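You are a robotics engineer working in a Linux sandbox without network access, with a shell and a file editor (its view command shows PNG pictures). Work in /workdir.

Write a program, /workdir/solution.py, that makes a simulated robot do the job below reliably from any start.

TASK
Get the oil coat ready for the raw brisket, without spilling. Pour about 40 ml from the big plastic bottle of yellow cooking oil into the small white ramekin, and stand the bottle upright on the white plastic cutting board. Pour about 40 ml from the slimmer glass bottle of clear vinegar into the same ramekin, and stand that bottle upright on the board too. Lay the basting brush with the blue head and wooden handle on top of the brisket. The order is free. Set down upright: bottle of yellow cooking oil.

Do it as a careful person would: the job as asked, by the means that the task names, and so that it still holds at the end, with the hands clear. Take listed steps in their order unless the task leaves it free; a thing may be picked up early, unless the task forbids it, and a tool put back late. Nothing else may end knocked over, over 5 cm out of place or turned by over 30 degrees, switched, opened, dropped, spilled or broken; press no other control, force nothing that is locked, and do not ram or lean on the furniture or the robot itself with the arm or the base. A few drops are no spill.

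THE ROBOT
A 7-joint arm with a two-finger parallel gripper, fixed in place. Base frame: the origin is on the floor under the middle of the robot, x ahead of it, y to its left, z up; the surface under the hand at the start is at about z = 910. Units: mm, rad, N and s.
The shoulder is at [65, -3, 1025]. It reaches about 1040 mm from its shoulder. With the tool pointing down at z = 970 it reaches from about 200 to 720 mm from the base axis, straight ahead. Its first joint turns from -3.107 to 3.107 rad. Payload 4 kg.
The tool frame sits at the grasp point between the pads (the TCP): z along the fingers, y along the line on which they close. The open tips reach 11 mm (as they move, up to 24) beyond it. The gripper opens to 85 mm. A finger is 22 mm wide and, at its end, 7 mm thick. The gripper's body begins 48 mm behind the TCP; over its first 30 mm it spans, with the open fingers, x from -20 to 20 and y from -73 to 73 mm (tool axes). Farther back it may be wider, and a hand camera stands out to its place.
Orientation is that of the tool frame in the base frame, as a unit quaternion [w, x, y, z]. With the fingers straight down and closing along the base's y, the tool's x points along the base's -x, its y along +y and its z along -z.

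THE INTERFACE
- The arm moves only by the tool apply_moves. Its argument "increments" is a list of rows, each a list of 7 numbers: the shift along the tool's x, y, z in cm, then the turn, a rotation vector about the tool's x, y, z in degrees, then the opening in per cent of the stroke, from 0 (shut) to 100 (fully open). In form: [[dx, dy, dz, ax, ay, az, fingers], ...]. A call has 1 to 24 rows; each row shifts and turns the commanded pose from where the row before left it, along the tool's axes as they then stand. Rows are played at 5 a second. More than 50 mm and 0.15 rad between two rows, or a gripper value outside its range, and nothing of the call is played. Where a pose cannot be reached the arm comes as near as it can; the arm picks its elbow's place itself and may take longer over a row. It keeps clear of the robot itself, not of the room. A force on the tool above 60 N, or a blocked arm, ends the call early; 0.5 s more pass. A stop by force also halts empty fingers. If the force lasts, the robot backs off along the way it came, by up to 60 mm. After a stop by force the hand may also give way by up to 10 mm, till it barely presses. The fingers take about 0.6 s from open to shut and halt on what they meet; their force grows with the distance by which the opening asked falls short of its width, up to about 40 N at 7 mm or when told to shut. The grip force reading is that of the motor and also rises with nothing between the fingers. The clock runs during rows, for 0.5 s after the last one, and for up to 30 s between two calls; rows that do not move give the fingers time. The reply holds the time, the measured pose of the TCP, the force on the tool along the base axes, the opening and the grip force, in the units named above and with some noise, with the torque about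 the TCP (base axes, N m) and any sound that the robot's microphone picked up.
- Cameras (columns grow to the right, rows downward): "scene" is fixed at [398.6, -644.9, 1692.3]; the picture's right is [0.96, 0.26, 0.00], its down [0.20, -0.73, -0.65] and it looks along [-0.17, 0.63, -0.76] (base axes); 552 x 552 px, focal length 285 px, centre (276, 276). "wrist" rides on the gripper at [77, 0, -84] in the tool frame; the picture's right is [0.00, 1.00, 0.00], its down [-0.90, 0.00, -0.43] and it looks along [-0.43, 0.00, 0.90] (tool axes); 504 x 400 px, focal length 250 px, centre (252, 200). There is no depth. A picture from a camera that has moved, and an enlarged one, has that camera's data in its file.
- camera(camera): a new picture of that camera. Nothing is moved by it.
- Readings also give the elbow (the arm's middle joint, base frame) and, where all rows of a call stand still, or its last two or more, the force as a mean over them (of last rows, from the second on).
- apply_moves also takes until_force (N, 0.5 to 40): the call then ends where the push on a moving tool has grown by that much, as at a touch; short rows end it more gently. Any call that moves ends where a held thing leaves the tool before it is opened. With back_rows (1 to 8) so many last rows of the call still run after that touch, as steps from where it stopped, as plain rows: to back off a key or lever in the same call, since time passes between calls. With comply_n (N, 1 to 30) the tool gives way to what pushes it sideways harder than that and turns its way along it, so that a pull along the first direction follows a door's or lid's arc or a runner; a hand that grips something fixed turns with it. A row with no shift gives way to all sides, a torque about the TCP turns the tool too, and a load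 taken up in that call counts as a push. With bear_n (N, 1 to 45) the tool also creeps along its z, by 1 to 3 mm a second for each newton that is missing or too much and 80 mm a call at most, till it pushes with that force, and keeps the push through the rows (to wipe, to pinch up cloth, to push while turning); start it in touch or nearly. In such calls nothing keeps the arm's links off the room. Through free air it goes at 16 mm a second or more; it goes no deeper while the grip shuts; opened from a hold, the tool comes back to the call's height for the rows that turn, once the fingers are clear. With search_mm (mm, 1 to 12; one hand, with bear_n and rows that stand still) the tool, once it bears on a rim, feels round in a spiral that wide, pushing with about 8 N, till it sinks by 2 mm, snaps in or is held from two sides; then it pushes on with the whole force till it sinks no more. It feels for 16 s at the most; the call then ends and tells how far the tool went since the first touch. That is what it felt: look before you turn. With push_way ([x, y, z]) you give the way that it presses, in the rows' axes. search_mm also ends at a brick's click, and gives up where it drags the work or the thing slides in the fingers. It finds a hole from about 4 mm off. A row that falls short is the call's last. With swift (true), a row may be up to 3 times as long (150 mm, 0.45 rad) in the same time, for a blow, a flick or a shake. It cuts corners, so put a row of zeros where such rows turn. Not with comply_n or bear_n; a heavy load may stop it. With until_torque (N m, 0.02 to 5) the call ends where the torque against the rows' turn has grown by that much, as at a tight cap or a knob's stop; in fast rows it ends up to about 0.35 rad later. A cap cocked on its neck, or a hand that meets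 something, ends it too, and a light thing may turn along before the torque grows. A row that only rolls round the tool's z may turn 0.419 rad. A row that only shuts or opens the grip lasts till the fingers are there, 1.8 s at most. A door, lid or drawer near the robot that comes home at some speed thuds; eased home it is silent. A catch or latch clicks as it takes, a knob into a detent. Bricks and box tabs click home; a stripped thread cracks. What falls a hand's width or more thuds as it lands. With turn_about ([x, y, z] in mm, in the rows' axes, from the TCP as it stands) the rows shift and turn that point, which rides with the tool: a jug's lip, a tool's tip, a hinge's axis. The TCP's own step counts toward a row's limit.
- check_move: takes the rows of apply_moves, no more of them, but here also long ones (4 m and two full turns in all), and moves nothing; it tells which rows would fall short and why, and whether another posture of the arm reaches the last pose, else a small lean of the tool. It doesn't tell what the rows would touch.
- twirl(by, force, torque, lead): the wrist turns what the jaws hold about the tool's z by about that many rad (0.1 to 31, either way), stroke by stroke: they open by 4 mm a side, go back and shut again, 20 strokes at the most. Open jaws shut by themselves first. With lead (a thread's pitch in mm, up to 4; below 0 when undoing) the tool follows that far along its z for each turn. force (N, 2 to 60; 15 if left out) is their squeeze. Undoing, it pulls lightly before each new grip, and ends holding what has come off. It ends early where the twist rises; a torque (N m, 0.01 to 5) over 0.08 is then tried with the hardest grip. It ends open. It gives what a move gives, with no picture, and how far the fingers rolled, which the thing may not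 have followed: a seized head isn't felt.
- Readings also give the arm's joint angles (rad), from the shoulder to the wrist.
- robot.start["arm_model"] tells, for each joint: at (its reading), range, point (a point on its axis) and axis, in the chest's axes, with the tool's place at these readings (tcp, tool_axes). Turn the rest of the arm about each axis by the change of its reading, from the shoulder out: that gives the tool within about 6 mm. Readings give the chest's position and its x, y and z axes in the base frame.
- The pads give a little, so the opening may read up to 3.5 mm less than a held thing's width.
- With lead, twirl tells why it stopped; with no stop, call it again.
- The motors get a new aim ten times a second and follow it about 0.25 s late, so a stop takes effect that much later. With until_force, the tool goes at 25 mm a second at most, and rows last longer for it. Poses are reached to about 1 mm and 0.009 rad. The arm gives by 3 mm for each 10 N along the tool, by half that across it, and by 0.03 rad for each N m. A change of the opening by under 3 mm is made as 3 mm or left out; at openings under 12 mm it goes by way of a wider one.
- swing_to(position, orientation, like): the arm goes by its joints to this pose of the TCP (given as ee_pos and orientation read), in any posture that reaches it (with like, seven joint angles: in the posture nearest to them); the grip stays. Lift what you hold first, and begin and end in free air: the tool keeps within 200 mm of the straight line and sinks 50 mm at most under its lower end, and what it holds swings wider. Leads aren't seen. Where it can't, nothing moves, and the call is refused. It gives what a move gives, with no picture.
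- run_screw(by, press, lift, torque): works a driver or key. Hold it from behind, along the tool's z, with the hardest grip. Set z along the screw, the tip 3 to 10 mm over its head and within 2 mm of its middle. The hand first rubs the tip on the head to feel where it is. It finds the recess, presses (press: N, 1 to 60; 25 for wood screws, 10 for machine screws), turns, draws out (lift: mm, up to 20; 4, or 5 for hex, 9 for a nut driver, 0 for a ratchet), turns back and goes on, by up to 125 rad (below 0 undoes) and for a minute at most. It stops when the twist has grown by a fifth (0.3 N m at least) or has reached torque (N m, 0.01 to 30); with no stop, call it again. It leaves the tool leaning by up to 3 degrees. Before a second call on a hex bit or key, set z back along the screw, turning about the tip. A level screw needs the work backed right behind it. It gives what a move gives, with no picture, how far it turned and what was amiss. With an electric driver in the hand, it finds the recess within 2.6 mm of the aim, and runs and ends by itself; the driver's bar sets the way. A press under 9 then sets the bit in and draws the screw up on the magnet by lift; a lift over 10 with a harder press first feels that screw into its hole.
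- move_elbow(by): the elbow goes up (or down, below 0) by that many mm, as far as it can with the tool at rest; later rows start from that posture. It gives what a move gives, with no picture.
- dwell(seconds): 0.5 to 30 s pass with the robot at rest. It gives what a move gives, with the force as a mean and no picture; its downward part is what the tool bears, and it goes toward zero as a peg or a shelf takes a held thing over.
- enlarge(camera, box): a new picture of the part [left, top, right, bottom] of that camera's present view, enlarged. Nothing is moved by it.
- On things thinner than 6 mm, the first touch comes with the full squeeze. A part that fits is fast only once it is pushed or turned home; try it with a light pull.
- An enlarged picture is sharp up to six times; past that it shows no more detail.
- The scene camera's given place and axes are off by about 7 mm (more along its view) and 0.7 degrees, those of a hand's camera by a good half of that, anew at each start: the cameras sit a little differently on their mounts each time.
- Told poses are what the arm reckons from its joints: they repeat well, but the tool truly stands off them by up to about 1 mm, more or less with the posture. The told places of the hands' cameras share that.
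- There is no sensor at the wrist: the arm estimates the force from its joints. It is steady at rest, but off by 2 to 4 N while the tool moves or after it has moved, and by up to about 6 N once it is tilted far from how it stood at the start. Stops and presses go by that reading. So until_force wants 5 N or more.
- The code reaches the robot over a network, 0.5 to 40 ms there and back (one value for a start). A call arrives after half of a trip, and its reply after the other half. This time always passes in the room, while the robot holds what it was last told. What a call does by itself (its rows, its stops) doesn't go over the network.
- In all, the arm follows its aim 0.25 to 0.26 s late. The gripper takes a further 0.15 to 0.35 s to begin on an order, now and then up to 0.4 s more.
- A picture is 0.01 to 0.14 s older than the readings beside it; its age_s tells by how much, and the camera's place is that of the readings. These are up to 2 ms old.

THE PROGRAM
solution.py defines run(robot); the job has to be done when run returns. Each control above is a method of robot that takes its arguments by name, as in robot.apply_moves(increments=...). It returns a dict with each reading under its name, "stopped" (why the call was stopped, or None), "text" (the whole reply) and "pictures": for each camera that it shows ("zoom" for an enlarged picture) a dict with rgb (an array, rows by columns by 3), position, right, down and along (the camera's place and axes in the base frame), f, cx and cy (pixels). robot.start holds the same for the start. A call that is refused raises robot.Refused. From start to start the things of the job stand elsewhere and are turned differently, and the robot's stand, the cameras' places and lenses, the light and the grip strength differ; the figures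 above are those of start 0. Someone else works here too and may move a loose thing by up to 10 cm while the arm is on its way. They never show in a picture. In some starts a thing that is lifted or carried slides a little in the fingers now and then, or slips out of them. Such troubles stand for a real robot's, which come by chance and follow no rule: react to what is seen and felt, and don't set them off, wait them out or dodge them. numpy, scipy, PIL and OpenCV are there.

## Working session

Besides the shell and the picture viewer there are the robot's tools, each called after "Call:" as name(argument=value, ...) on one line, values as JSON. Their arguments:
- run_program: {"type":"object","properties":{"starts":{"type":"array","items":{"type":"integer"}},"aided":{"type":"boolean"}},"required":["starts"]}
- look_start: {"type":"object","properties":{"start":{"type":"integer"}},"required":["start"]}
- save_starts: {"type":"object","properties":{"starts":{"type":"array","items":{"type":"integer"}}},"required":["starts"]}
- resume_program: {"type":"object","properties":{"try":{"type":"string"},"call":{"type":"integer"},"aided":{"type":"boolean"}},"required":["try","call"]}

Start 0 reads:
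t: 0.0
ee_pos: [246.1, 284.6, 1211.8]
orientation: [0.0, 0.0, 1.0, 0.001]
force: [0.0, 0.0, 0.0]
torque: [0.0, 0.0, 0.0]
finger_gap: 85.2
gripper_force: 0.1
joint angles: [1.063, 0.08, 0.086, 1.243, -0.007, 1.817, 2.162]
elbow: [81.1, 27.0, 1444.1]
chest position: [0.0, -0.1, 1024.7]
chest axes: [[1.0, 0.0, 0.0], [0.0, 1.0, 0.0], [0.0, 0.0, 1.0]]
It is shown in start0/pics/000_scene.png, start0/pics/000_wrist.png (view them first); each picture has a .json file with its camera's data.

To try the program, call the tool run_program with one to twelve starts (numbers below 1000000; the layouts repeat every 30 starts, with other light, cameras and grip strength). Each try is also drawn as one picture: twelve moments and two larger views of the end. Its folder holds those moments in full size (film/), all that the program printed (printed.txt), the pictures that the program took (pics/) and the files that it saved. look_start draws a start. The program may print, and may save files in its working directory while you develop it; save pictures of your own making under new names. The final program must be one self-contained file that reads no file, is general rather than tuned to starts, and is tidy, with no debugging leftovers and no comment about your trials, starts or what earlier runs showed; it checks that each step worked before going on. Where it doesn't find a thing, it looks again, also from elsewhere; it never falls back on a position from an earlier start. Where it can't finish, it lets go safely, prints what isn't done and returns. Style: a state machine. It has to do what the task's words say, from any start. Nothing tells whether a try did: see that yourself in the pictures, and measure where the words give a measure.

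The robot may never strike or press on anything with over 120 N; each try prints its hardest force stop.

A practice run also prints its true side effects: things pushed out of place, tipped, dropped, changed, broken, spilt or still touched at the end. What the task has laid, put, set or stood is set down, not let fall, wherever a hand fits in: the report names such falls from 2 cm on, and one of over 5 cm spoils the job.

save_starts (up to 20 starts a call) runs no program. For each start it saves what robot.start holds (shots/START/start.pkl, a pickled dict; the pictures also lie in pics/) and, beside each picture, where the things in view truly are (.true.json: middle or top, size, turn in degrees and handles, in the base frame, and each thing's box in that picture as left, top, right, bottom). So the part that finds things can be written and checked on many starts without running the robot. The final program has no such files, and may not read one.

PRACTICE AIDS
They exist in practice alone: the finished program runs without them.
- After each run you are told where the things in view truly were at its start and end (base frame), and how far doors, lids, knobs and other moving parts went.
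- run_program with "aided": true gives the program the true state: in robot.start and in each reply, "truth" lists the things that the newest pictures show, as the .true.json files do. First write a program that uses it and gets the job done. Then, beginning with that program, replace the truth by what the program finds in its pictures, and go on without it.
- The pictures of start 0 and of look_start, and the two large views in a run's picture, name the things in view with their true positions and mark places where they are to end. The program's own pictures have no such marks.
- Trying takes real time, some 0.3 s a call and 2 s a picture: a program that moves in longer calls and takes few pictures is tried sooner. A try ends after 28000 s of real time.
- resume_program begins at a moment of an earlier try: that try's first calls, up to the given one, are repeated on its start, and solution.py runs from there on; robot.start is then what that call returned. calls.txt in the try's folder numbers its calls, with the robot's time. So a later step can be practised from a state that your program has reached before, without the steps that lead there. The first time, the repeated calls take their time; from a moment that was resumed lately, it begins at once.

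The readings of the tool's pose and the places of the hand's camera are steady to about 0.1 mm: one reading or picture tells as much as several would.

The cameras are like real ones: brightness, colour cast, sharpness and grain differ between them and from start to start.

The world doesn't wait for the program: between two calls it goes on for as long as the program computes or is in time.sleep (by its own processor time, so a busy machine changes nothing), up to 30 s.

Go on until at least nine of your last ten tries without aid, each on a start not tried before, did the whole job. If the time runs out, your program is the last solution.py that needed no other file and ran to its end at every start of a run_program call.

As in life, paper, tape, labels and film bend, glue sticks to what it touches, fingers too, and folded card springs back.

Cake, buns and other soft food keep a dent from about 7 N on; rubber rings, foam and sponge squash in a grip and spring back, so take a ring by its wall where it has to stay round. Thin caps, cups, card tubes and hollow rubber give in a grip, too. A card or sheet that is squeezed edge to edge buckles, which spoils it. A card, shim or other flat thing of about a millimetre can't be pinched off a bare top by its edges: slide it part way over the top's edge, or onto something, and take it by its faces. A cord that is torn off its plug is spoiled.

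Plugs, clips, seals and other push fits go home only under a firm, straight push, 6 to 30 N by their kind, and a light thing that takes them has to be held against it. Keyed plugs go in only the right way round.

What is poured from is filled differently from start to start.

```bash
cd /workdir; ls -laR . | head -50; cat start0/pics/*.json; nproc; free -g; python3 -V; pip list 2>/dev/null
```

```text
.:
total 16
drwxr-xr-x  4 agent agent 4096 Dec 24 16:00 .
drwxr-xr-x 22 root  root  4096 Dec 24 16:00 ..
drwxr-xr-x  2 agent agent 4096 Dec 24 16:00 pics
drwxr-xr-x  3 agent agent 4096 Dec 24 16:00 start0

./pics:
total 8
drwxr-xr-x 2 agent agent 4096 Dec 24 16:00 .
drwxr-xr-x 4 agent agent 4096 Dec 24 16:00 ..

./start0:
total 12
drwxr-xr-x 3 agent agent 4096 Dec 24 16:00 .
drwxr-xr-x 4 agent agent 4096 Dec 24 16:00 ..
drwxr-xr-x 2 agent agent 4096 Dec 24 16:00 pics

./start0/pics:
total 708
drwxr-xr-x 2 agent agent   4096 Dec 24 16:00 .
drwxr-xr-x 3 agent agent   4096 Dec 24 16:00 ..
-rw-r--r-- 1 agent agent    194 Jan  1  1970 000_scene.json
-rw-r--r-- 1 agent agent 397575 Jan  1  1970 000_scene.png
-rw-r--r-- 1 agent agent    192 Jan  1  1970 000_wrist.json
-rw-r--r-- 1 agent agent 307145 Jan  1  1970 000_wrist.png
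{"position": [398.6, -644.9, 1692.3], "right": [0.965, 0.2624, 0.0], "down": [0.1986, -0.7305, -0.6534], "along": [-0.1715, 0.6305, -0.757], "f": 284.8, "cx": 276.0, "cy": 276.0, "age_s": 0.036}{"position": [168.1, 284.2, 1296.0], "right": [0.0012, 1.0, 0.0019], "down": [0.9026, -0.0019, 0.4306], "along": [0.4306, 0.0012, -0.9026], "f": 249.5, "cx": 252.0, "cy": 200.0, "age_s": 0.04}2
               total        used        free      shared  buff/cache   available
Mem:               3           0           3           0           0           3
Swap:              0           0           0
Python 3.13.15
```

View /workdir/start0/pics/000_scene.png

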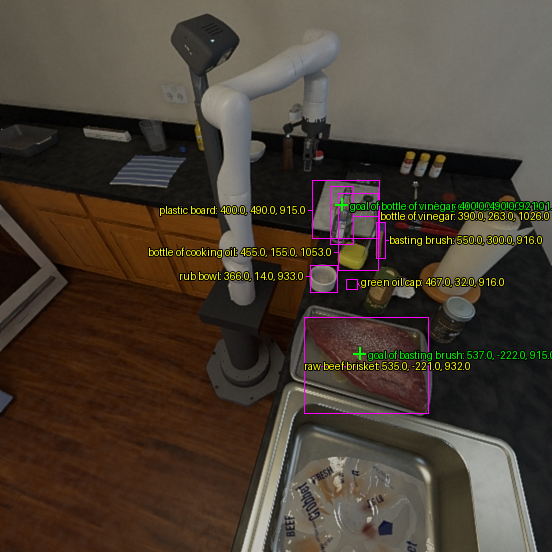

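View /workdir/start0/pics/000_wrist.png

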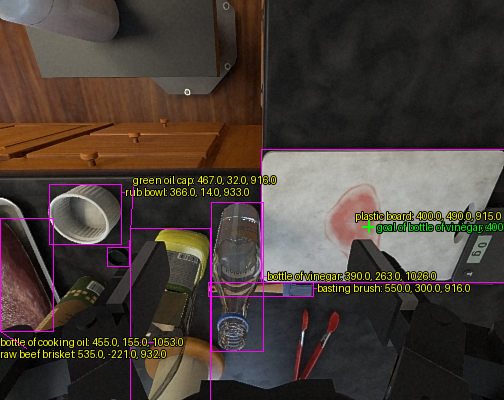

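Call:
save_starts(starts=[0,1,2,3,4,5,6,7,8,9,10,11,12,13,14,15,16,17,18,19])

```text
shots/0: start.pkl, pics/000_scene.true.json, pics/000_wrist.true.json
shots/1: start.pkl, pics/000_scene.true.json, pics/000_wrist.true.json
shots/2: start.pkl, pics/000_scene.true.json, pics/000_wrist.true.json
shots/3: start.pkl, pics/000_scene.true.json, pics/000_wrist.true.json
shots/4: start.pkl, pics/000_scene.true.json, pics/000_wrist.true.json
shots/5: start.pkl, pics/000_scene.true.json, pics/000_wrist.true.json
shots/6: start.pkl, pics/000_scene.true.json, pics/000_wrist.true.json
shots/7: start.pkl, pics/000_scene.true.json, pics/000_wrist.true.json
shots/8: start.pkl, pics/000_scene.true.json, pics/000_wrist.true.json
shots/9: start.pkl, pics/000_scene.true.json, pics/000_wrist.true.json
shots/10: start.pkl, pics/000_scene.true.json, pics/000_wrist.true.json
shots/11: start.pkl, pics/000_scene.true.json, pics/000_wrist.true.json
shots/12: start.pkl, pics/000_scene.true.json, pics/000_wrist.true.json
shots/13: start.pkl, pics/000_scene.true.json, pics/000_wrist.true.json
shots/14: start.pkl, pics/000_scene.true.json, pics/000_wrist.true.json
shots/15: start.pkl, pics/000_scene.true.json, pics/000_wrist.true.json
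shots/16: start.pkl, pics/000_scene.true.json, pics/000_wrist.true.json
shots/17: start.pkl, pics/000_scene.true.json, pics/000_wrist.true.json
shots/18: start.pkl, pics/000_scene.true.json, pics/000_wrist.true.json
shots/19: start.pkl, pics/000_scene.true.json, pics/000_wrist.true.json
```

```bash
cd /workdir; ls -R shots/0; cat shots/0/pics/*.true.json; python3 -c "
import pickle
s=pickle.load(open('shots/0/start.pkl','rb'))
for k,v in s.items():
    if k=='pictures':
        for c,p in v.items(): print(c,{a:(b if a!='rgb' else b.shape) for a,b in p.items()})
    else: print(k,repr(v))
"
```

```text
shots/0:
pics
start.pkl

shots/0/pics:
000_scene.json
000_scene.png
000_scene.true.json
000_wrist.json
000_wrist.png
000_wrist.true.json
{"time_s": 0.0, "things": [{"name": "bottle of cooking oil", "centre": [455.0, 155.0, 1053.0], "size": [95.0, 95.0, 286.0], "yaw": -104.0, "tilt": 0, "foot_top_z": [910.0, 1196.0], "box": [338, 193, 378, 270]}, {"name": "rub bowl", "centre": [366.0, 14.0, 933.0], "size": [90.0, 88.0, 46.0], "yaw": 98.0, "tilt": 0, "foot_top_z": [910.0, 956.0], "box": [310, 265, 337, 292]}, {"name": "meat board", "top": [400.0, 490.0, 921.0], "size": [350.0, 234.0], "yaw": 90.0}, {"name": "bottle of vinegar", "centre": [390.0, 263.0, 1026.0], "size": [66.0, 66.0, 233.0], "yaw": 90.0, "tilt": 0, "foot_top_z": [910.0, 1143.0], "box": [330, 186, 353, 244]}, {"name": "basting brush", "centre": [550.0, 300.0, 916.0], "size": [206.0, 36.0, 11.0], "yaw": 90.0, "tilt": 0, "foot_top_z": [910.0, 921.0], "handles": [[550.0, 261.0, 915.0]], "box": [376, 222, 385, 258]}, {"name": "raw beef brisket", "centre": [535.0, -221.0, 932.0], "corners": [[360.0, -199.0, 931.0], [663.0, -341.0, 943.0], [653.0, -140.0, 933.0], [361.0, -160.0, 928.0]], "top_z": 955.0, "box": [304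, 317, 428, 413]}, {"name": "plastic board", "centre": [400.0, 490.0, 915.0], "size": [380.0, 260.0, 11.0], "yaw": 90.0, "tilt": 0, "foot_top_z": [910.0, 921.0], "box": [312, 180, 379, 238]}, {"name": "green oil cap", "centre": [467.0, 32.0, 916.0], "size": [37.0, 36.0, 12.0], "yaw": 90.0, "tilt": 180, "foot_top_z": [910.0, 922.0], "box": [346, 279, 357, 289]}]}{"time_s": 0.0, "things": [{"name": "bottle of cooking oil", "centre": [455.0, 155.0, 1053.0], "size": [95.0, 95.0, 286.0], "yaw": -104.0, "tilt": 0, "foot_top_z": [910.0, 1196.0], "box": [130, 228, 210, 400]}, {"name": "rub bowl", "centre": [366.0, 14.0, 933.0], "size": [90.0, 88.0, 46.0], "yaw": 98.0, "tilt": 0, "foot_top_z": [910.0, 956.0], "box": [49, 184, 121, 244]}, {"name": "meat board", "top": [400.0, 490.0, 921.0], "size": [350.0, 234.0], "yaw": 90.0}, {"name": "bottle of vinegar", "centre": [390.0, 263.0, 1026.0], "size": [66.0, 66.0, 233.0], "yaw": 90.0, "tilt": 0, "foot_top_z": [910.0, 1143.0], "box": [211, 202, 263, 351]}, {"name": "basting brush", "centre": [550.0, 300.0, 916.0], "size": [206.0, 36.0, 11.0], "yaw": 90.0, "tilt": 0, "foot_top_z": [910.0, 921.0], "handles": [[550.0, 261.0, 915.0]], "box": [208, 282, 313, 296]}, {"name": "raw beef brisket", "centre": [535.0, -221.0, 932.0], "corners": [[360.0, -199.0, 931.0], [663.0, -341.0, 943.0], [653.0, -140.0, 933.0], [361.0, -160.0, 928.0]], "top_z": 955.0, "box": [0, 218, 53, 331]}, {"name": "plastic board", "centre": [400.0, 490.0, 915.0], "size": [380.0, 260.0, 11.0], "yaw": 90.0, "tilt": 0, "foot_top_z": [910.0, 921.0], "box": [261, 149, 504, 282]}, {"name": "green oil cap", "centre": [467.0, 32.0, 916.0], "size": [37.0, 36.0, 12.0], "yaw": 90.0, "tilt": 180, "foot_top_z": [910.0, 922.0], "box": [107, 247, 129, 266]}]}stopped None
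text 't: 0.0\nee_pos: [246.1, 284.6, 1211.8]\norientation: [0.0, 0.0, 1.0, 0.001]\nforce: [0.0, 0.0, 0.0]\ntorque: [0.0, 0.0, 0.0]\nfinger_gap: 85.2\ngripper_force: 0.1\njoint angles: [1.063, 0.08, 0.086, 1.243, -0.007, 1.817, 2.162]\nelbow: [81.1, 27.0, 1444.1]\nchest position: [0.0, -0.1, 1024.7]\nchest axes: [[1.0, 0.0, 0.0], [0.0, 1.0, 0.0], [0.0, 0.0, 1.0]]'
t 0.0
ee_pos [246.1, 284.6, 1211.8]
orientation [0.0, 0.0, 1.0, 0.001]
force [0.0, 0.0, 0.0]
torque [0.0, 0.0, 0.0]
finger_gap 85.2
gripper_force 0.1
joint angles [1.063, 0.08, 0.086, 1.243, -0.007, 1.817, 2.162]
elbow [81.1, 27.0, 1444.1]
chest position [0.0, -0.1, 1024.7]
chest axes [[1.0, 0.0, 0.0], [0.0, 1.0, 0.0], [0.0, 0.0, 1.0]]
scene {'position': array([ 398.6, -644.9, 1692.3]), 'right': array([0.965 , 0.2624, 0.    ]), 'down': array([ 0.1986, -0.7305, -0.6534]), 'along': array([-0.1715,  0.6305, -0.757 ]), 'f': 284.8, 'cx': 276.0, 'cy': 276.0, 'age_s': 0.036, 'rgb': (552, 552, 3)}
wrist {'position': array([ 168.1,  284.2, 1296. ]), 'right': array([0.0012, 1.    , 0.0019]), 'down': array([ 0.9026, -0.0019,  0.4306]), 'along': array([ 0.4306,  0.0012, -0.9026]), 'f': 249.5, 'cx': 252.0, 'cy': 200.0, 'age_s': 0.04, 'rgb': (400, 504, 3)}
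arm_model {'at': [1.06256, 0.08063, 0.08535, 1.2425, -0.00733, 1.81671, 2.16246], 'range': [[-3.05433, 3.05433], [-2.19911, 2.19911], [-3.05433, 3.05433], [0.03491, 2.53073], [-3.05433, 3.05433], [-2.04204, 2.04204], [-3.05433, 3.05433]], 'point': [[60.0, 0.0, -128.4], [64.7, -2.6, 0.0], [78.5, 9.1, 209.7], [81.5, 27.4, 419.4], [188.9, 198.7, 470.5], [246.0, 284.0, 496.5], [246.0, 284.4, 329.0]], 'axis': [[0.0, 0.0, 1.0], [-0.8736, 0.4867, 0.0], [-0.0392, -0.0703, -0.9968], [-0.829, 0.5592, -0.0069], [-0.5407, -0.8046, -0.2455], [-0.83, 0.5577, 0.0003], [-0.0008, -0.0018, 1.0]], 'slides': [False, False, False, False, False, False, False], 'tcp': [246.1, 284.7, 187.0], 'tool_axes': [[-1.0, -0.0001, -0.0008], [-0.0001, 1.0, 0.0018], [0.0008, 0.0018, -1.0]]}
```

Call:
save_starts(starts=[20,21,22,23,24,25,26,27,28,29])

```text
shots/20: start.pkl, pics/000_scene.true.json, pics/000_wrist.true.json
shots/21: start.pkl, pics/000_scene.true.json, pics/000_wrist.true.json
shots/22: start.pkl, pics/000_scene.true.json, pics/000_wrist.true.json
shots/23: start.pkl, pics/000_scene.true.json, pics/000_wrist.true.json
shots/24: start.pkl, pics/000_scene.true.json, pics/000_wrist.true.json
shots/25: start.pkl, pics/000_scene.true.json, pics/000_wrist.true.json
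shots/26: start.pkl, pics/000_scene.true.json, pics/000_wrist.true.json
shots/27: start.pkl, pics/000_scene.true.json, pics/000_wrist.true.json
shots/28: start.pkl, pics/000_scene.true.json, pics/000_wrist.true.json
shots/29: start.pkl, pics/000_scene.true.json, pics/000_wrist.true.json
```

```bash
cd /workdir; mkdir -p dev; cat > dev/list.py <<'E'
import json,pickle,numpy as np
for s in range(30):
    t=json.load(open(f'shots/{s}/pics/000_scene.true.json'))['things']
    st=pickle.load(open(f'shots/{s}/start.pkl','rb'))
    d={x['name']:x for x in t}
    def c(n):
        if n not in d: return 'none'
        x=d[n]; return '%4d %4d %4d y%4d'%(*x['centre'],x.get('yaw',0))
    print(s,'oil',c('bottle of cooking oil'),'|vin',c('bottle of vinegar'),'|bowl',c('rub bowl'),'|brush',c('basting brush'),'|board',c('plastic board'),'|meat',c('raw beef brisket'),'|cap',c('green oil cap'))
for s in range(30):
    t=json.load(open(f'shots/{s}/pics/000_scene.true.json'))['things']
    st=pickle.load(open(f'shots/{s}/start.pkl','rb'))
    print(s,st['ee_pos'],st['orientation'],st['pictures']['scene']['position'],st['pictures']['scene']['f'],st['pictures']['wrist']['f'],[ (x['size']) for x in t if 'size' in x and x['name']!='meat board'], len(t))
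E
python3 dev/list.py
python3 -c "
from PIL import Image
im=Image.new('RGB',(552*3,552*2))
for i,s in enumerate([0,1,2,3,4,5]):
    im.paste(Image.open(f'shots/{s}/pics/000_scene.png'),((i%3)*552,(i//3)*552))
im.save('dev/m.png')
"
```

```text
0 oil  455  155 1053 y-104 |vin  390  263 1026 y  90 |bowl  366   14  933 y  98 |brush  550  300  916 y  90 |board  400  490  915 y  90 |meat  535 -221  932 y   0 |cap  467   32  916 y  90
1 oil  521 -294 1053 y  15 |vin  486 -149 1026 y  57 |bowl  334 -320  933 y   5 |brush  672 -248  916 y  45 |board  700   -7  915 y  45 |meat  293 -605  932 y   0 |cap none
2 oil  542  -86 1053 y  53 |vin  364   12 1026 y -60 |bowl  249 -130  933 y -74 |brush  739 -165  916 y 131 |board  629  205  915 y  45 |meat  222 -393  932 y   0 |cap  353 -166  916 y  45
3 oil  576  161 1053 y  60 |vin  490  263 1026 y  90 |bowl  461   22  933 y 118 |brush  650  300  916 y  90 |board  500  490  915 y  90 |meat  635 -221  932 y   0 |cap none
4 oil  293  450 1053 y 105 |vin  209  359 1026 y-137 |bowl  317  259  933 y 149 |brush  247  601  916 y 135 |board none |meat  605  222  932 y   0 |cap  378  353  916 y 135
5 oil  476  161 1053 y  60 |vin  345  242 1026 y -57 |bowl  373   24  933 y  16 |brush  550  300  916 y  90 |board  400  490  915 y  90 |meat  535 -221  932 y   0 |cap  467   32  916 y  90
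6 oil  476  161 1053 y  60 |vin  357  243 1026 y 180 |bowl  374   29  933 y 180 |brush  550  300  916 y  90 |board  400  490  915 y  90 |meat  535 -221  932 y   0 |cap none
7 oil  476  161 1053 y  60 |vin  352  202 1026 y 124 |bowl  373   24  933 y -20 |brush  550  300  916 y  90 |board none |meat  535 -221  932 y   0 |cap  467   32  916 y  90
8 oil  426  211 1053 y  60 |vin  340  313 1026 y  90 |bowl  326   47  933 y  84 |brush  500  350  916 y  90 |board  350  540  915 y  90 |meat  485 -171  932 y   0 |cap none
9 oil  517  217 1053 y  -1 |vin  402  270 1026 y-179 |bowl  430   42  933 y   5 |brush  600  350  916 y  90 |board  450  540  915 y  90 |meat  585 -171  932 y   0 |cap none
10 oil  521 -152 1053 y  15 |vin  532  -19 1026 y  45 |bowl  304 -219  933 y  43 |brush  672 -106  916 y  45 |board  700  134  915 y  45 |meat  293 -464  932 y   0 |cap  424 -237  916 y  45
11 oil  393 -291 1053 y-144 |vin  387 -118 1026 y-119 |bowl  273 -218  933 y  36 |brush  566 -212  916 y  45 |board  594   28  915 y  45 |meat  187 -570  932 y   0 |cap  317 -343  916 y  45
12 oil  576  161 1053 y  60 |vin  444  220 1026 y-138 |bowl  445   70  933 y  95 |brush  650  300  916 y  90 |board  500  490  915 y  90 |meat  635 -221  932 y   0 |cap none
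13 oil  576  261 1053 y  60 |vin  446  314 1026 y  15 |bowl  447  127  933 y-173 |brush  650  400  916 y  90 |board none |meat  635 -121  932 y   0 |cap  567  132  916 y  90
14 oil  539  149 1053 y 122 |vin  490  263 1026 y  90 |bowl  463  -16  933 y  58 |brush  650  300  916 y  90 |board none |meat  635 -221  932 y   0 |cap  567   32  916 y  90
15 oil  426  161 1053 y  60 |vin  306  176 1026 y-157 |bowl  321    9  933 y 157 |brush  500  300  916 y  90 |board  350  490  915 y  90 |meat  485 -221  932 y   0 |cap  417   32  916 y  90
16 oil  426  211 1053 y  60 |vin  340  313 1026 y  90 |bowl  304   69  933 y -75 |brush  521  454  916 y -90 |board  350  540  915 y  90 |meat  485 -171  932 y   0 |cap none
17 oil  521 -294 1053 y  15 |vin  469 -173 1026 y -25 |bowl  356 -277  933 y  53 |brush  672 -248  916 y  45 |board none |meat  293 -605  932 y   0 |cap  423 -378  916 y  45
18 oil  526  211 1053 y  60 |vin  440  313 1026 y  90 |bowl  440   55  933 y  -1 |brush  600  350  916 y  90 |board none |meat  585 -171  932 y   0 |cap  517   82  916 y  90
19 oil  444  133 1053 y-173 |vin  411  254 1026 y -92 |bowl  432   -5  933 y-171 |brush  600  300  916 y  90 |board  450  490  915 y  90 |meat  585 -221  932 y   0 |cap  517   32  916 y  90
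20 oil  532  255 1053 y   9 |vin  393  254 1026 y-140 |bowl  418   64  933 y -94 |brush  744  350  916 y  10 |board  450  540  915 y  90 |meat  585 -171  932 y   0 |cap none
21 oil  309  392 1053 y  92 |vin  568  494 1026 y   1 |bowl  313  229  933 y 116 |brush  500  550  916 y  90 |board none |meat  485   29  932 y   0 |cap  417  282  916 y  90
22 oil  426  211 1053 y  60 |vin  294  253 1026 y  17 |bowl  330  100  933 y  90 |brush  500  350  916 y  90 |board none |meat  485 -171  932 y   0 |cap  417   82  916 y  90
23 oil  526  211 1053 y  60 |vin  390  278 1026 y  82 |bowl  409   46  933 y 129 |brush  600  350  916 y  90 |board  450  540  915 y  90 |meat  585 -171  932 y   0 |cap none
24 oil  476  161 1053 y  60 |vin  360  214 1026 y  87 |bowl  380   50  933 y  90 |brush  550  300  916 y  90 |board  400  490  915 y  90 |meat  535 -221  932 y   0 |cap none
25 oil  576  261 1053 y  60 |vin  447  329 1026 y  85 |bowl  459   97  933 y 178 |brush  650  400  916 y  90 |board none |meat  635 -121  932 y   0 |cap  567  132  916 y  90
26 oil  521 -223 1053 y  15 |vin  461  -96 1026 y -99 |bowl  312 -294  933 y 137 |brush  672 -177  916 y  45 |board none |meat  293 -534  932 y   0 |cap  423 -308  916 y  45
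27 oil  484  160 1053 y   1 |vin  440  263 1026 y  90 |bowl  416   22  933 y 119 |brush  600  300  916 y  90 |board  450  490  915 y  90 |meat  585 -221  932 y   0 |cap  517   32  916 y  90
28 oil  518   55 1053 y-158 |vin  603  122 1026 y  45 |bowl  399  -54  933 y  81 |brush  742   35  916 y  45 |board none |meat  363 -322  932 y   0 |cap  494  -96  916 y  45
29 oil  526  211 1053 y  60 |vin  386  253 1026 y -88 |bowl  430  100  933 y  90 |brush  600  350  916 y  90 |board none |meat  585 -171  932 y   0 |cap  517   82  916 y  90
0 [246.1, 284.6, 1211.8] [0.0, 0.0, 1.0, 0.001] [ 398.6 -644.9 1692.3] 284.8 249.5 [[95.0, 95.0, 286.0], [90.0, 88.0, 46.0], [66.0, 66.0, 233.0], [206.0, 36.0, 11.0], [380.0, 260.0, 11.0], [37.0, 36.0, 12.0]] 8
1 [375.4, 24.6, 1174.7] [-0.001, 0.0, 1.0, 0.0] [ 220.5 -646.6 1691.1] 229.7 249.5 [[95.0, 95.0, 286.0], [90.0, 88.0, 46.0], [66.0, 66.0, 233.0], [206.0, 36.0, 11.0], [380.0, 260.0, 11.0]] 7
2 [375.2, -30.7, 1174.8] [0.001, 0.0, 1.0, 0.0] [ 222.   644.8 1532.5] 269.6 249.5 [[95.0, 95.0, 286.0], [90.0, 88.0, 46.0], [66.0, 66.0, 233.0], [206.0, 36.0, 11.0], [37.0, 36.0, 12.0], [65.0, 65.0, 158.0], [112.0, 112.0, 279.0], [380.0, 260.0, 11.0]] 14
3 [223.6, 303.2, 1174.8] [0.0, 0.001, 1.0, 0.0] [ 399.8  497.2 1530.9] 218.1 249.5 [[95.0, 95.0, 286.0], [90.0, 88.0, 46.0], [66.0, 66.0, 233.0], [206.0, 36.0, 11.0], [380.0, 260.0, 11.0]] 7
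4 [222.3, 303.5, 1209.2] [0.0, 0.0, 1.0, 0.0] [ 398.   498.4 1530.7] 234.2 249.5 [[95.0, 95.0, 286.0], [90.0, 88.0, 46.0], [66.0, 66.0, 233.0], [206.0, 36.0, 11.0], [37.0, 36.0, 12.0], [65.0, 65.0, 158.0]] 10
5 [311.2, 211.3, 1210.3] [0.0, -0.001, 1.0, 0.0] [ 401.1  646.2 1691.4] 209.9 249.5 [[95.0, 95.0, 286.0], [90.0, 88.0, 46.0], [66.0, 66.0, 233.0], [206.0, 36.0, 11.0], [37.0, 36.0, 12.0], [65.0, 65.0, 158.0], [380.0, 260.0, 11.0]] 11
6 [215.0, 308.7, 1175.4] [0.0, -0.001, 1.0, 0.001] [ 399.4  497.4 1690.8] 244.0 249.5 [[95.0, 95.0, 286.0], [90.0, 88.0, 46.0], [66.0, 66.0, 233.0], [206.0, 36.0, 11.0], [380.0, 260.0, 11.0]] 7
7 [363.8, 96.8, 1214.7] [0.001, 0.0, 1.0, 0.0] [ 219.8  646.3 1691.2] 254.4 249.5 [[95.0, 95.0, 286.0], [90.0, 88.0, 46.0], [66.0, 66.0, 233.0], [206.0, 36.0, 11.0], [65.0, 65.0, 158.0], [37.0, 36.0, 12.0]] 10
8 [134.2, 351.1, 1174.6] [0.0, -0.001, 1.0, 0.0] [ 221.4  646.8 1531.1] 230.1 249.5 [[95.0, 95.0, 286.0], [90.0, 88.0, 46.0], [66.0, 66.0, 233.0], [206.0, 36.0, 11.0], [380.0, 260.0, 11.0]] 7
9 [203.2, 316.5, 1174.2] [0.0, -0.001, 1.0, -0.001] [ 398.6  497.9 1530.8] 185.0 249.5 [[95.0, 95.0, 286.0], [90.0, 88.0, 46.0], [66.0, 66.0, 233.0], [206.0, 36.0, 11.0], [380.0, 260.0, 11.0]] 7
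10 [376.5, -6.4, 1175.2] [0.001, 0.0, 1.0, 0.0] [ 401.8 -498.3 1690.7] 212.2 249.5 [[95.0, 95.0, 286.0], [90.0, 88.0, 46.0], [66.0, 66.0, 233.0], [206.0, 36.0, 11.0], [37.0, 36.0, 12.0], [65.0, 65.0, 158.0], [380.0, 260.0, 11.0]] 11
11 [326.2, -187.4, 1175.5] [0.002, 0.001, 1.0, 0.0] [ 398.2  495.  1692.3] 209.9 249.5 [[95.0, 95.0, 286.0], [90.0, 88.0, 46.0], [66.0, 66.0, 233.0], [206.0, 36.0, 11.0], [37.0, 36.0, 12.0], [65.0, 65.0, 158.0], [380.0, 260.0, 11.0], [112.0, 112.0, 279.0]] 12
12 [274.6, 256.9, 1220.1] [0.0, 0.0, 1.0, 0.0] [ 398.9  646.9 1691.1] 237.1 249.5 [[95.0, 95.0, 286.0], [90.0, 88.0, 46.0], [66.0, 66.0, 233.0], [206.0, 36.0, 11.0], [380.0, 260.0, 11.0]] 7
13 [371.9, -56.1, 1218.0] [0.0, -0.001, 1.0, 0.0] [  54.7  646.4 1532.8] 283.9 249.5 [[95.0, 95.0, 286.0], [90.0, 88.0, 46.0], [66.0, 66.0, 233.0], [206.0, 36.0, 11.0], [65.0, 65.0, 158.0], [254.0, 386.0, 18.0], [37.0, 36.0, 12.0]] 10
14 [348.4, -141.5, 1174.8] [0.0, -0.001, 1.0, 0.0] [ 223.4  646.1 1532.2] 256.9 249.5 [[95.0, 95.0, 286.0], [90.0, 88.0, 46.0], [66.0, 66.0, 233.0], [206.0, 36.0, 11.0], [65.0, 65.0, 158.0], [37.0, 36.0, 12.0], [254.0, 386.0, 18.0]] 10
15 [378.3, 261.0, 1174.8] [0.0, 0.0, 1.0, 0.0] [ 401.5 -495.3 1692. ] 234.4 249.5 [[95.0, 95.0, 286.0], [90.0, 88.0, 46.0], [66.0, 66.0, 233.0], [206.0, 36.0, 11.0], [380.0, 260.0, 11.0], [37.0, 36.0, 12.0], [65.0, 65.0, 158.0], [112.0, 112.0, 279.0], [269.0, 45.0, 30.0], [190.0, 190.0, 358.0]] 16
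16 [87.2, 365.9, 1175.3] [0.001, 0.0, 1.0, 0.0] [ 220.2  497.8 1530.6] 201.7 249.5 [[95.0, 95.0, 286.0], [90.0, 88.0, 46.0], [66.0, 66.0, 233.0], [206.0, 36.0, 11.0], [380.0, 260.0, 11.0]] 7
17 [227.8, -299.4, 1174.9] [0.0, 0.0, 1.0, 0.0] [ 222.7  493.2 1694.8] 221.6 249.5 [[95.0, 95.0, 286.0], [90.0, 88.0, 46.0], [66.0, 66.0, 233.0], [206.0, 36.0, 11.0], [65.0, 65.0, 158.0], [37.0, 36.0, 12.0], [254.0, 386.0, 18.0]] 11
18 [358.8, -113.6, 1207.1] [0.0, -0.001, 1.0, 0.0] [  54.5  646.8 1532.5] 267.6 249.5 [[95.0, 95.0, 286.0], [90.0, 88.0, 46.0], [66.0, 66.0, 233.0], [206.0, 36.0, 11.0], [65.0, 65.0, 158.0], [254.0, 386.0, 18.0], [37.0, 36.0, 12.0]] 10
19 [311.9, 210.0, 1175.1] [0.003, 0.0, 1.0, 0.003] [ 400.1 -495.  1532.1] 211.0 249.5 [[95.0, 95.0, 286.0], [90.0, 88.0, 46.0], [66.0, 66.0, 233.0], [206.0, 36.0, 11.0], [37.0, 36.0, 12.0], [380.0, 260.0, 11.0], [65.0, 65.0, 158.0]] 10
20 [211.0, 311.2, 1175.0] [0.0, -0.001, 1.0, 0.0] [ 399.3  497.3 1530.8] 185.0 249.5 [[95.0, 95.0, 286.0], [90.0, 88.0, 46.0], [66.0, 66.0, 233.0], [206.0, 36.0, 11.0], [380.0, 260.0, 11.0]] 7
21 [336.4, 168.3, 1175.6] [0.001, -0.001, 1.0, 0.0] [  53.9 -494.9 1533.5] 237.8 249.5 [[95.0, 95.0, 286.0], [90.0, 88.0, 46.0], [66.0, 66.0, 233.0], [206.0, 36.0, 11.0], [65.0, 65.0, 158.0], [37.0, 36.0, 12.0], [254.0, 386.0, 18.0], [74.0, 73.0, 17.0], [79.0, 79.0, 134.0]] 14
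22 [375.9, 15.0, 1174.6] [0.0, 0.0, 1.0, 0.0] [ 222.   498.  1530.9] 185.0 249.5 [[95.0, 95.0, 286.0], [90.0, 88.0, 46.0], [66.0, 66.0, 233.0], [206.0, 36.0, 11.0], [65.0, 65.0, 158.0], [37.0, 36.0, 12.0], [254.0, 386.0, 18.0], [74.0, 73.0, 17.0], [79.0, 79.0, 134.0], [112.0, 112.0, 279.0]] 16
23 [147.9, 345.7, 1174.8] [0.0, -0.001, 1.0, 0.0] [ 400.2  497.7 1690.7] 221.0 249.5 [[95.0, 95.0, 286.0], [90.0, 88.0, 46.0], [66.0, 66.0, 233.0], [206.0, 36.0, 11.0], [380.0, 260.0, 11.0]] 7
24 [129.8, 353.0, 1174.9] [0.0, 0.0, 1.0, 0.0] [ 397.5  498.3 1530.9] 196.7 249.5 [[95.0, 95.0, 286.0], [90.0, 88.0, 46.0], [66.0, 66.0, 233.0], [206.0, 36.0, 11.0], [380.0, 260.0, 11.0]] 8
25 [350.4, 138.4, 1217.6] [0.001, 0.0, 1.0, 0.001] [  54.9  647.5 1532.4] 246.0 249.5 [[95.0, 95.0, 286.0], [90.0, 88.0, 46.0], [66.0, 66.0, 233.0], [206.0, 36.0, 11.0], [37.0, 36.0, 12.0], [65.0, 65.0, 158.0]] 9
26 [335.9, -256.8, 1174.9] [0.0, -0.001, 1.0, 0.0] [ 222.4  645.3 1692.3] 282.2 249.5 [[95.0, 95.0, 286.0], [90.0, 88.0, 46.0], [66.0, 66.0, 233.0], [206.0, 36.0, 11.0], [65.0, 65.0, 158.0], [37.0, 36.0, 12.0], [254.0, 386.0, 18.0], [74.0, 73.0, 17.0], [79.0, 79.0, 134.0]] 14
27 [335.2, 279.3, 1175.0] [0.0, -0.001, 1.0, 0.0] [ 400.4 -644.2 1692.8] 260.5 249.5 [[95.0, 95.0, 286.0], [90.0, 88.0, 46.0], [66.0, 66.0, 233.0], [206.0, 36.0, 11.0], [380.0, 260.0, 11.0], [37.0, 36.0, 12.0]] 9
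28 [384.6, -251.3, 1175.1] [0.0, 0.0, 1.0, 0.0] [  54.9  644.4 1535. ] 250.9 249.5 [[95.0, 95.0, 286.0], [90.0, 88.0, 46.0], [66.0, 66.0, 233.0], [206.0, 36.0, 11.0], [65.0, 65.0, 158.0], [254.0, 386.0, 18.0], [74.0, 73.0, 17.0], [37.0, 36.0, 12.0], [79.0, 79.0, 134.0], [112.0, 112.0, 279.0]] 16
29 [361.9, -101.1, 1174.4] [-0.001, -0.001, 1.0, 0.0] [  54.6  646.6 1532.6] 267.3 249.5 [[95.0, 95.0, 286.0], [90.0, 88.0, 46.0], [66.0, 66.0, 233.0], [206.0, 36.0, 11.0], [65.0, 65.0, 158.0], [254.0, 386.0, 18.0], [37.0, 36.0, 12.0]] 11
```

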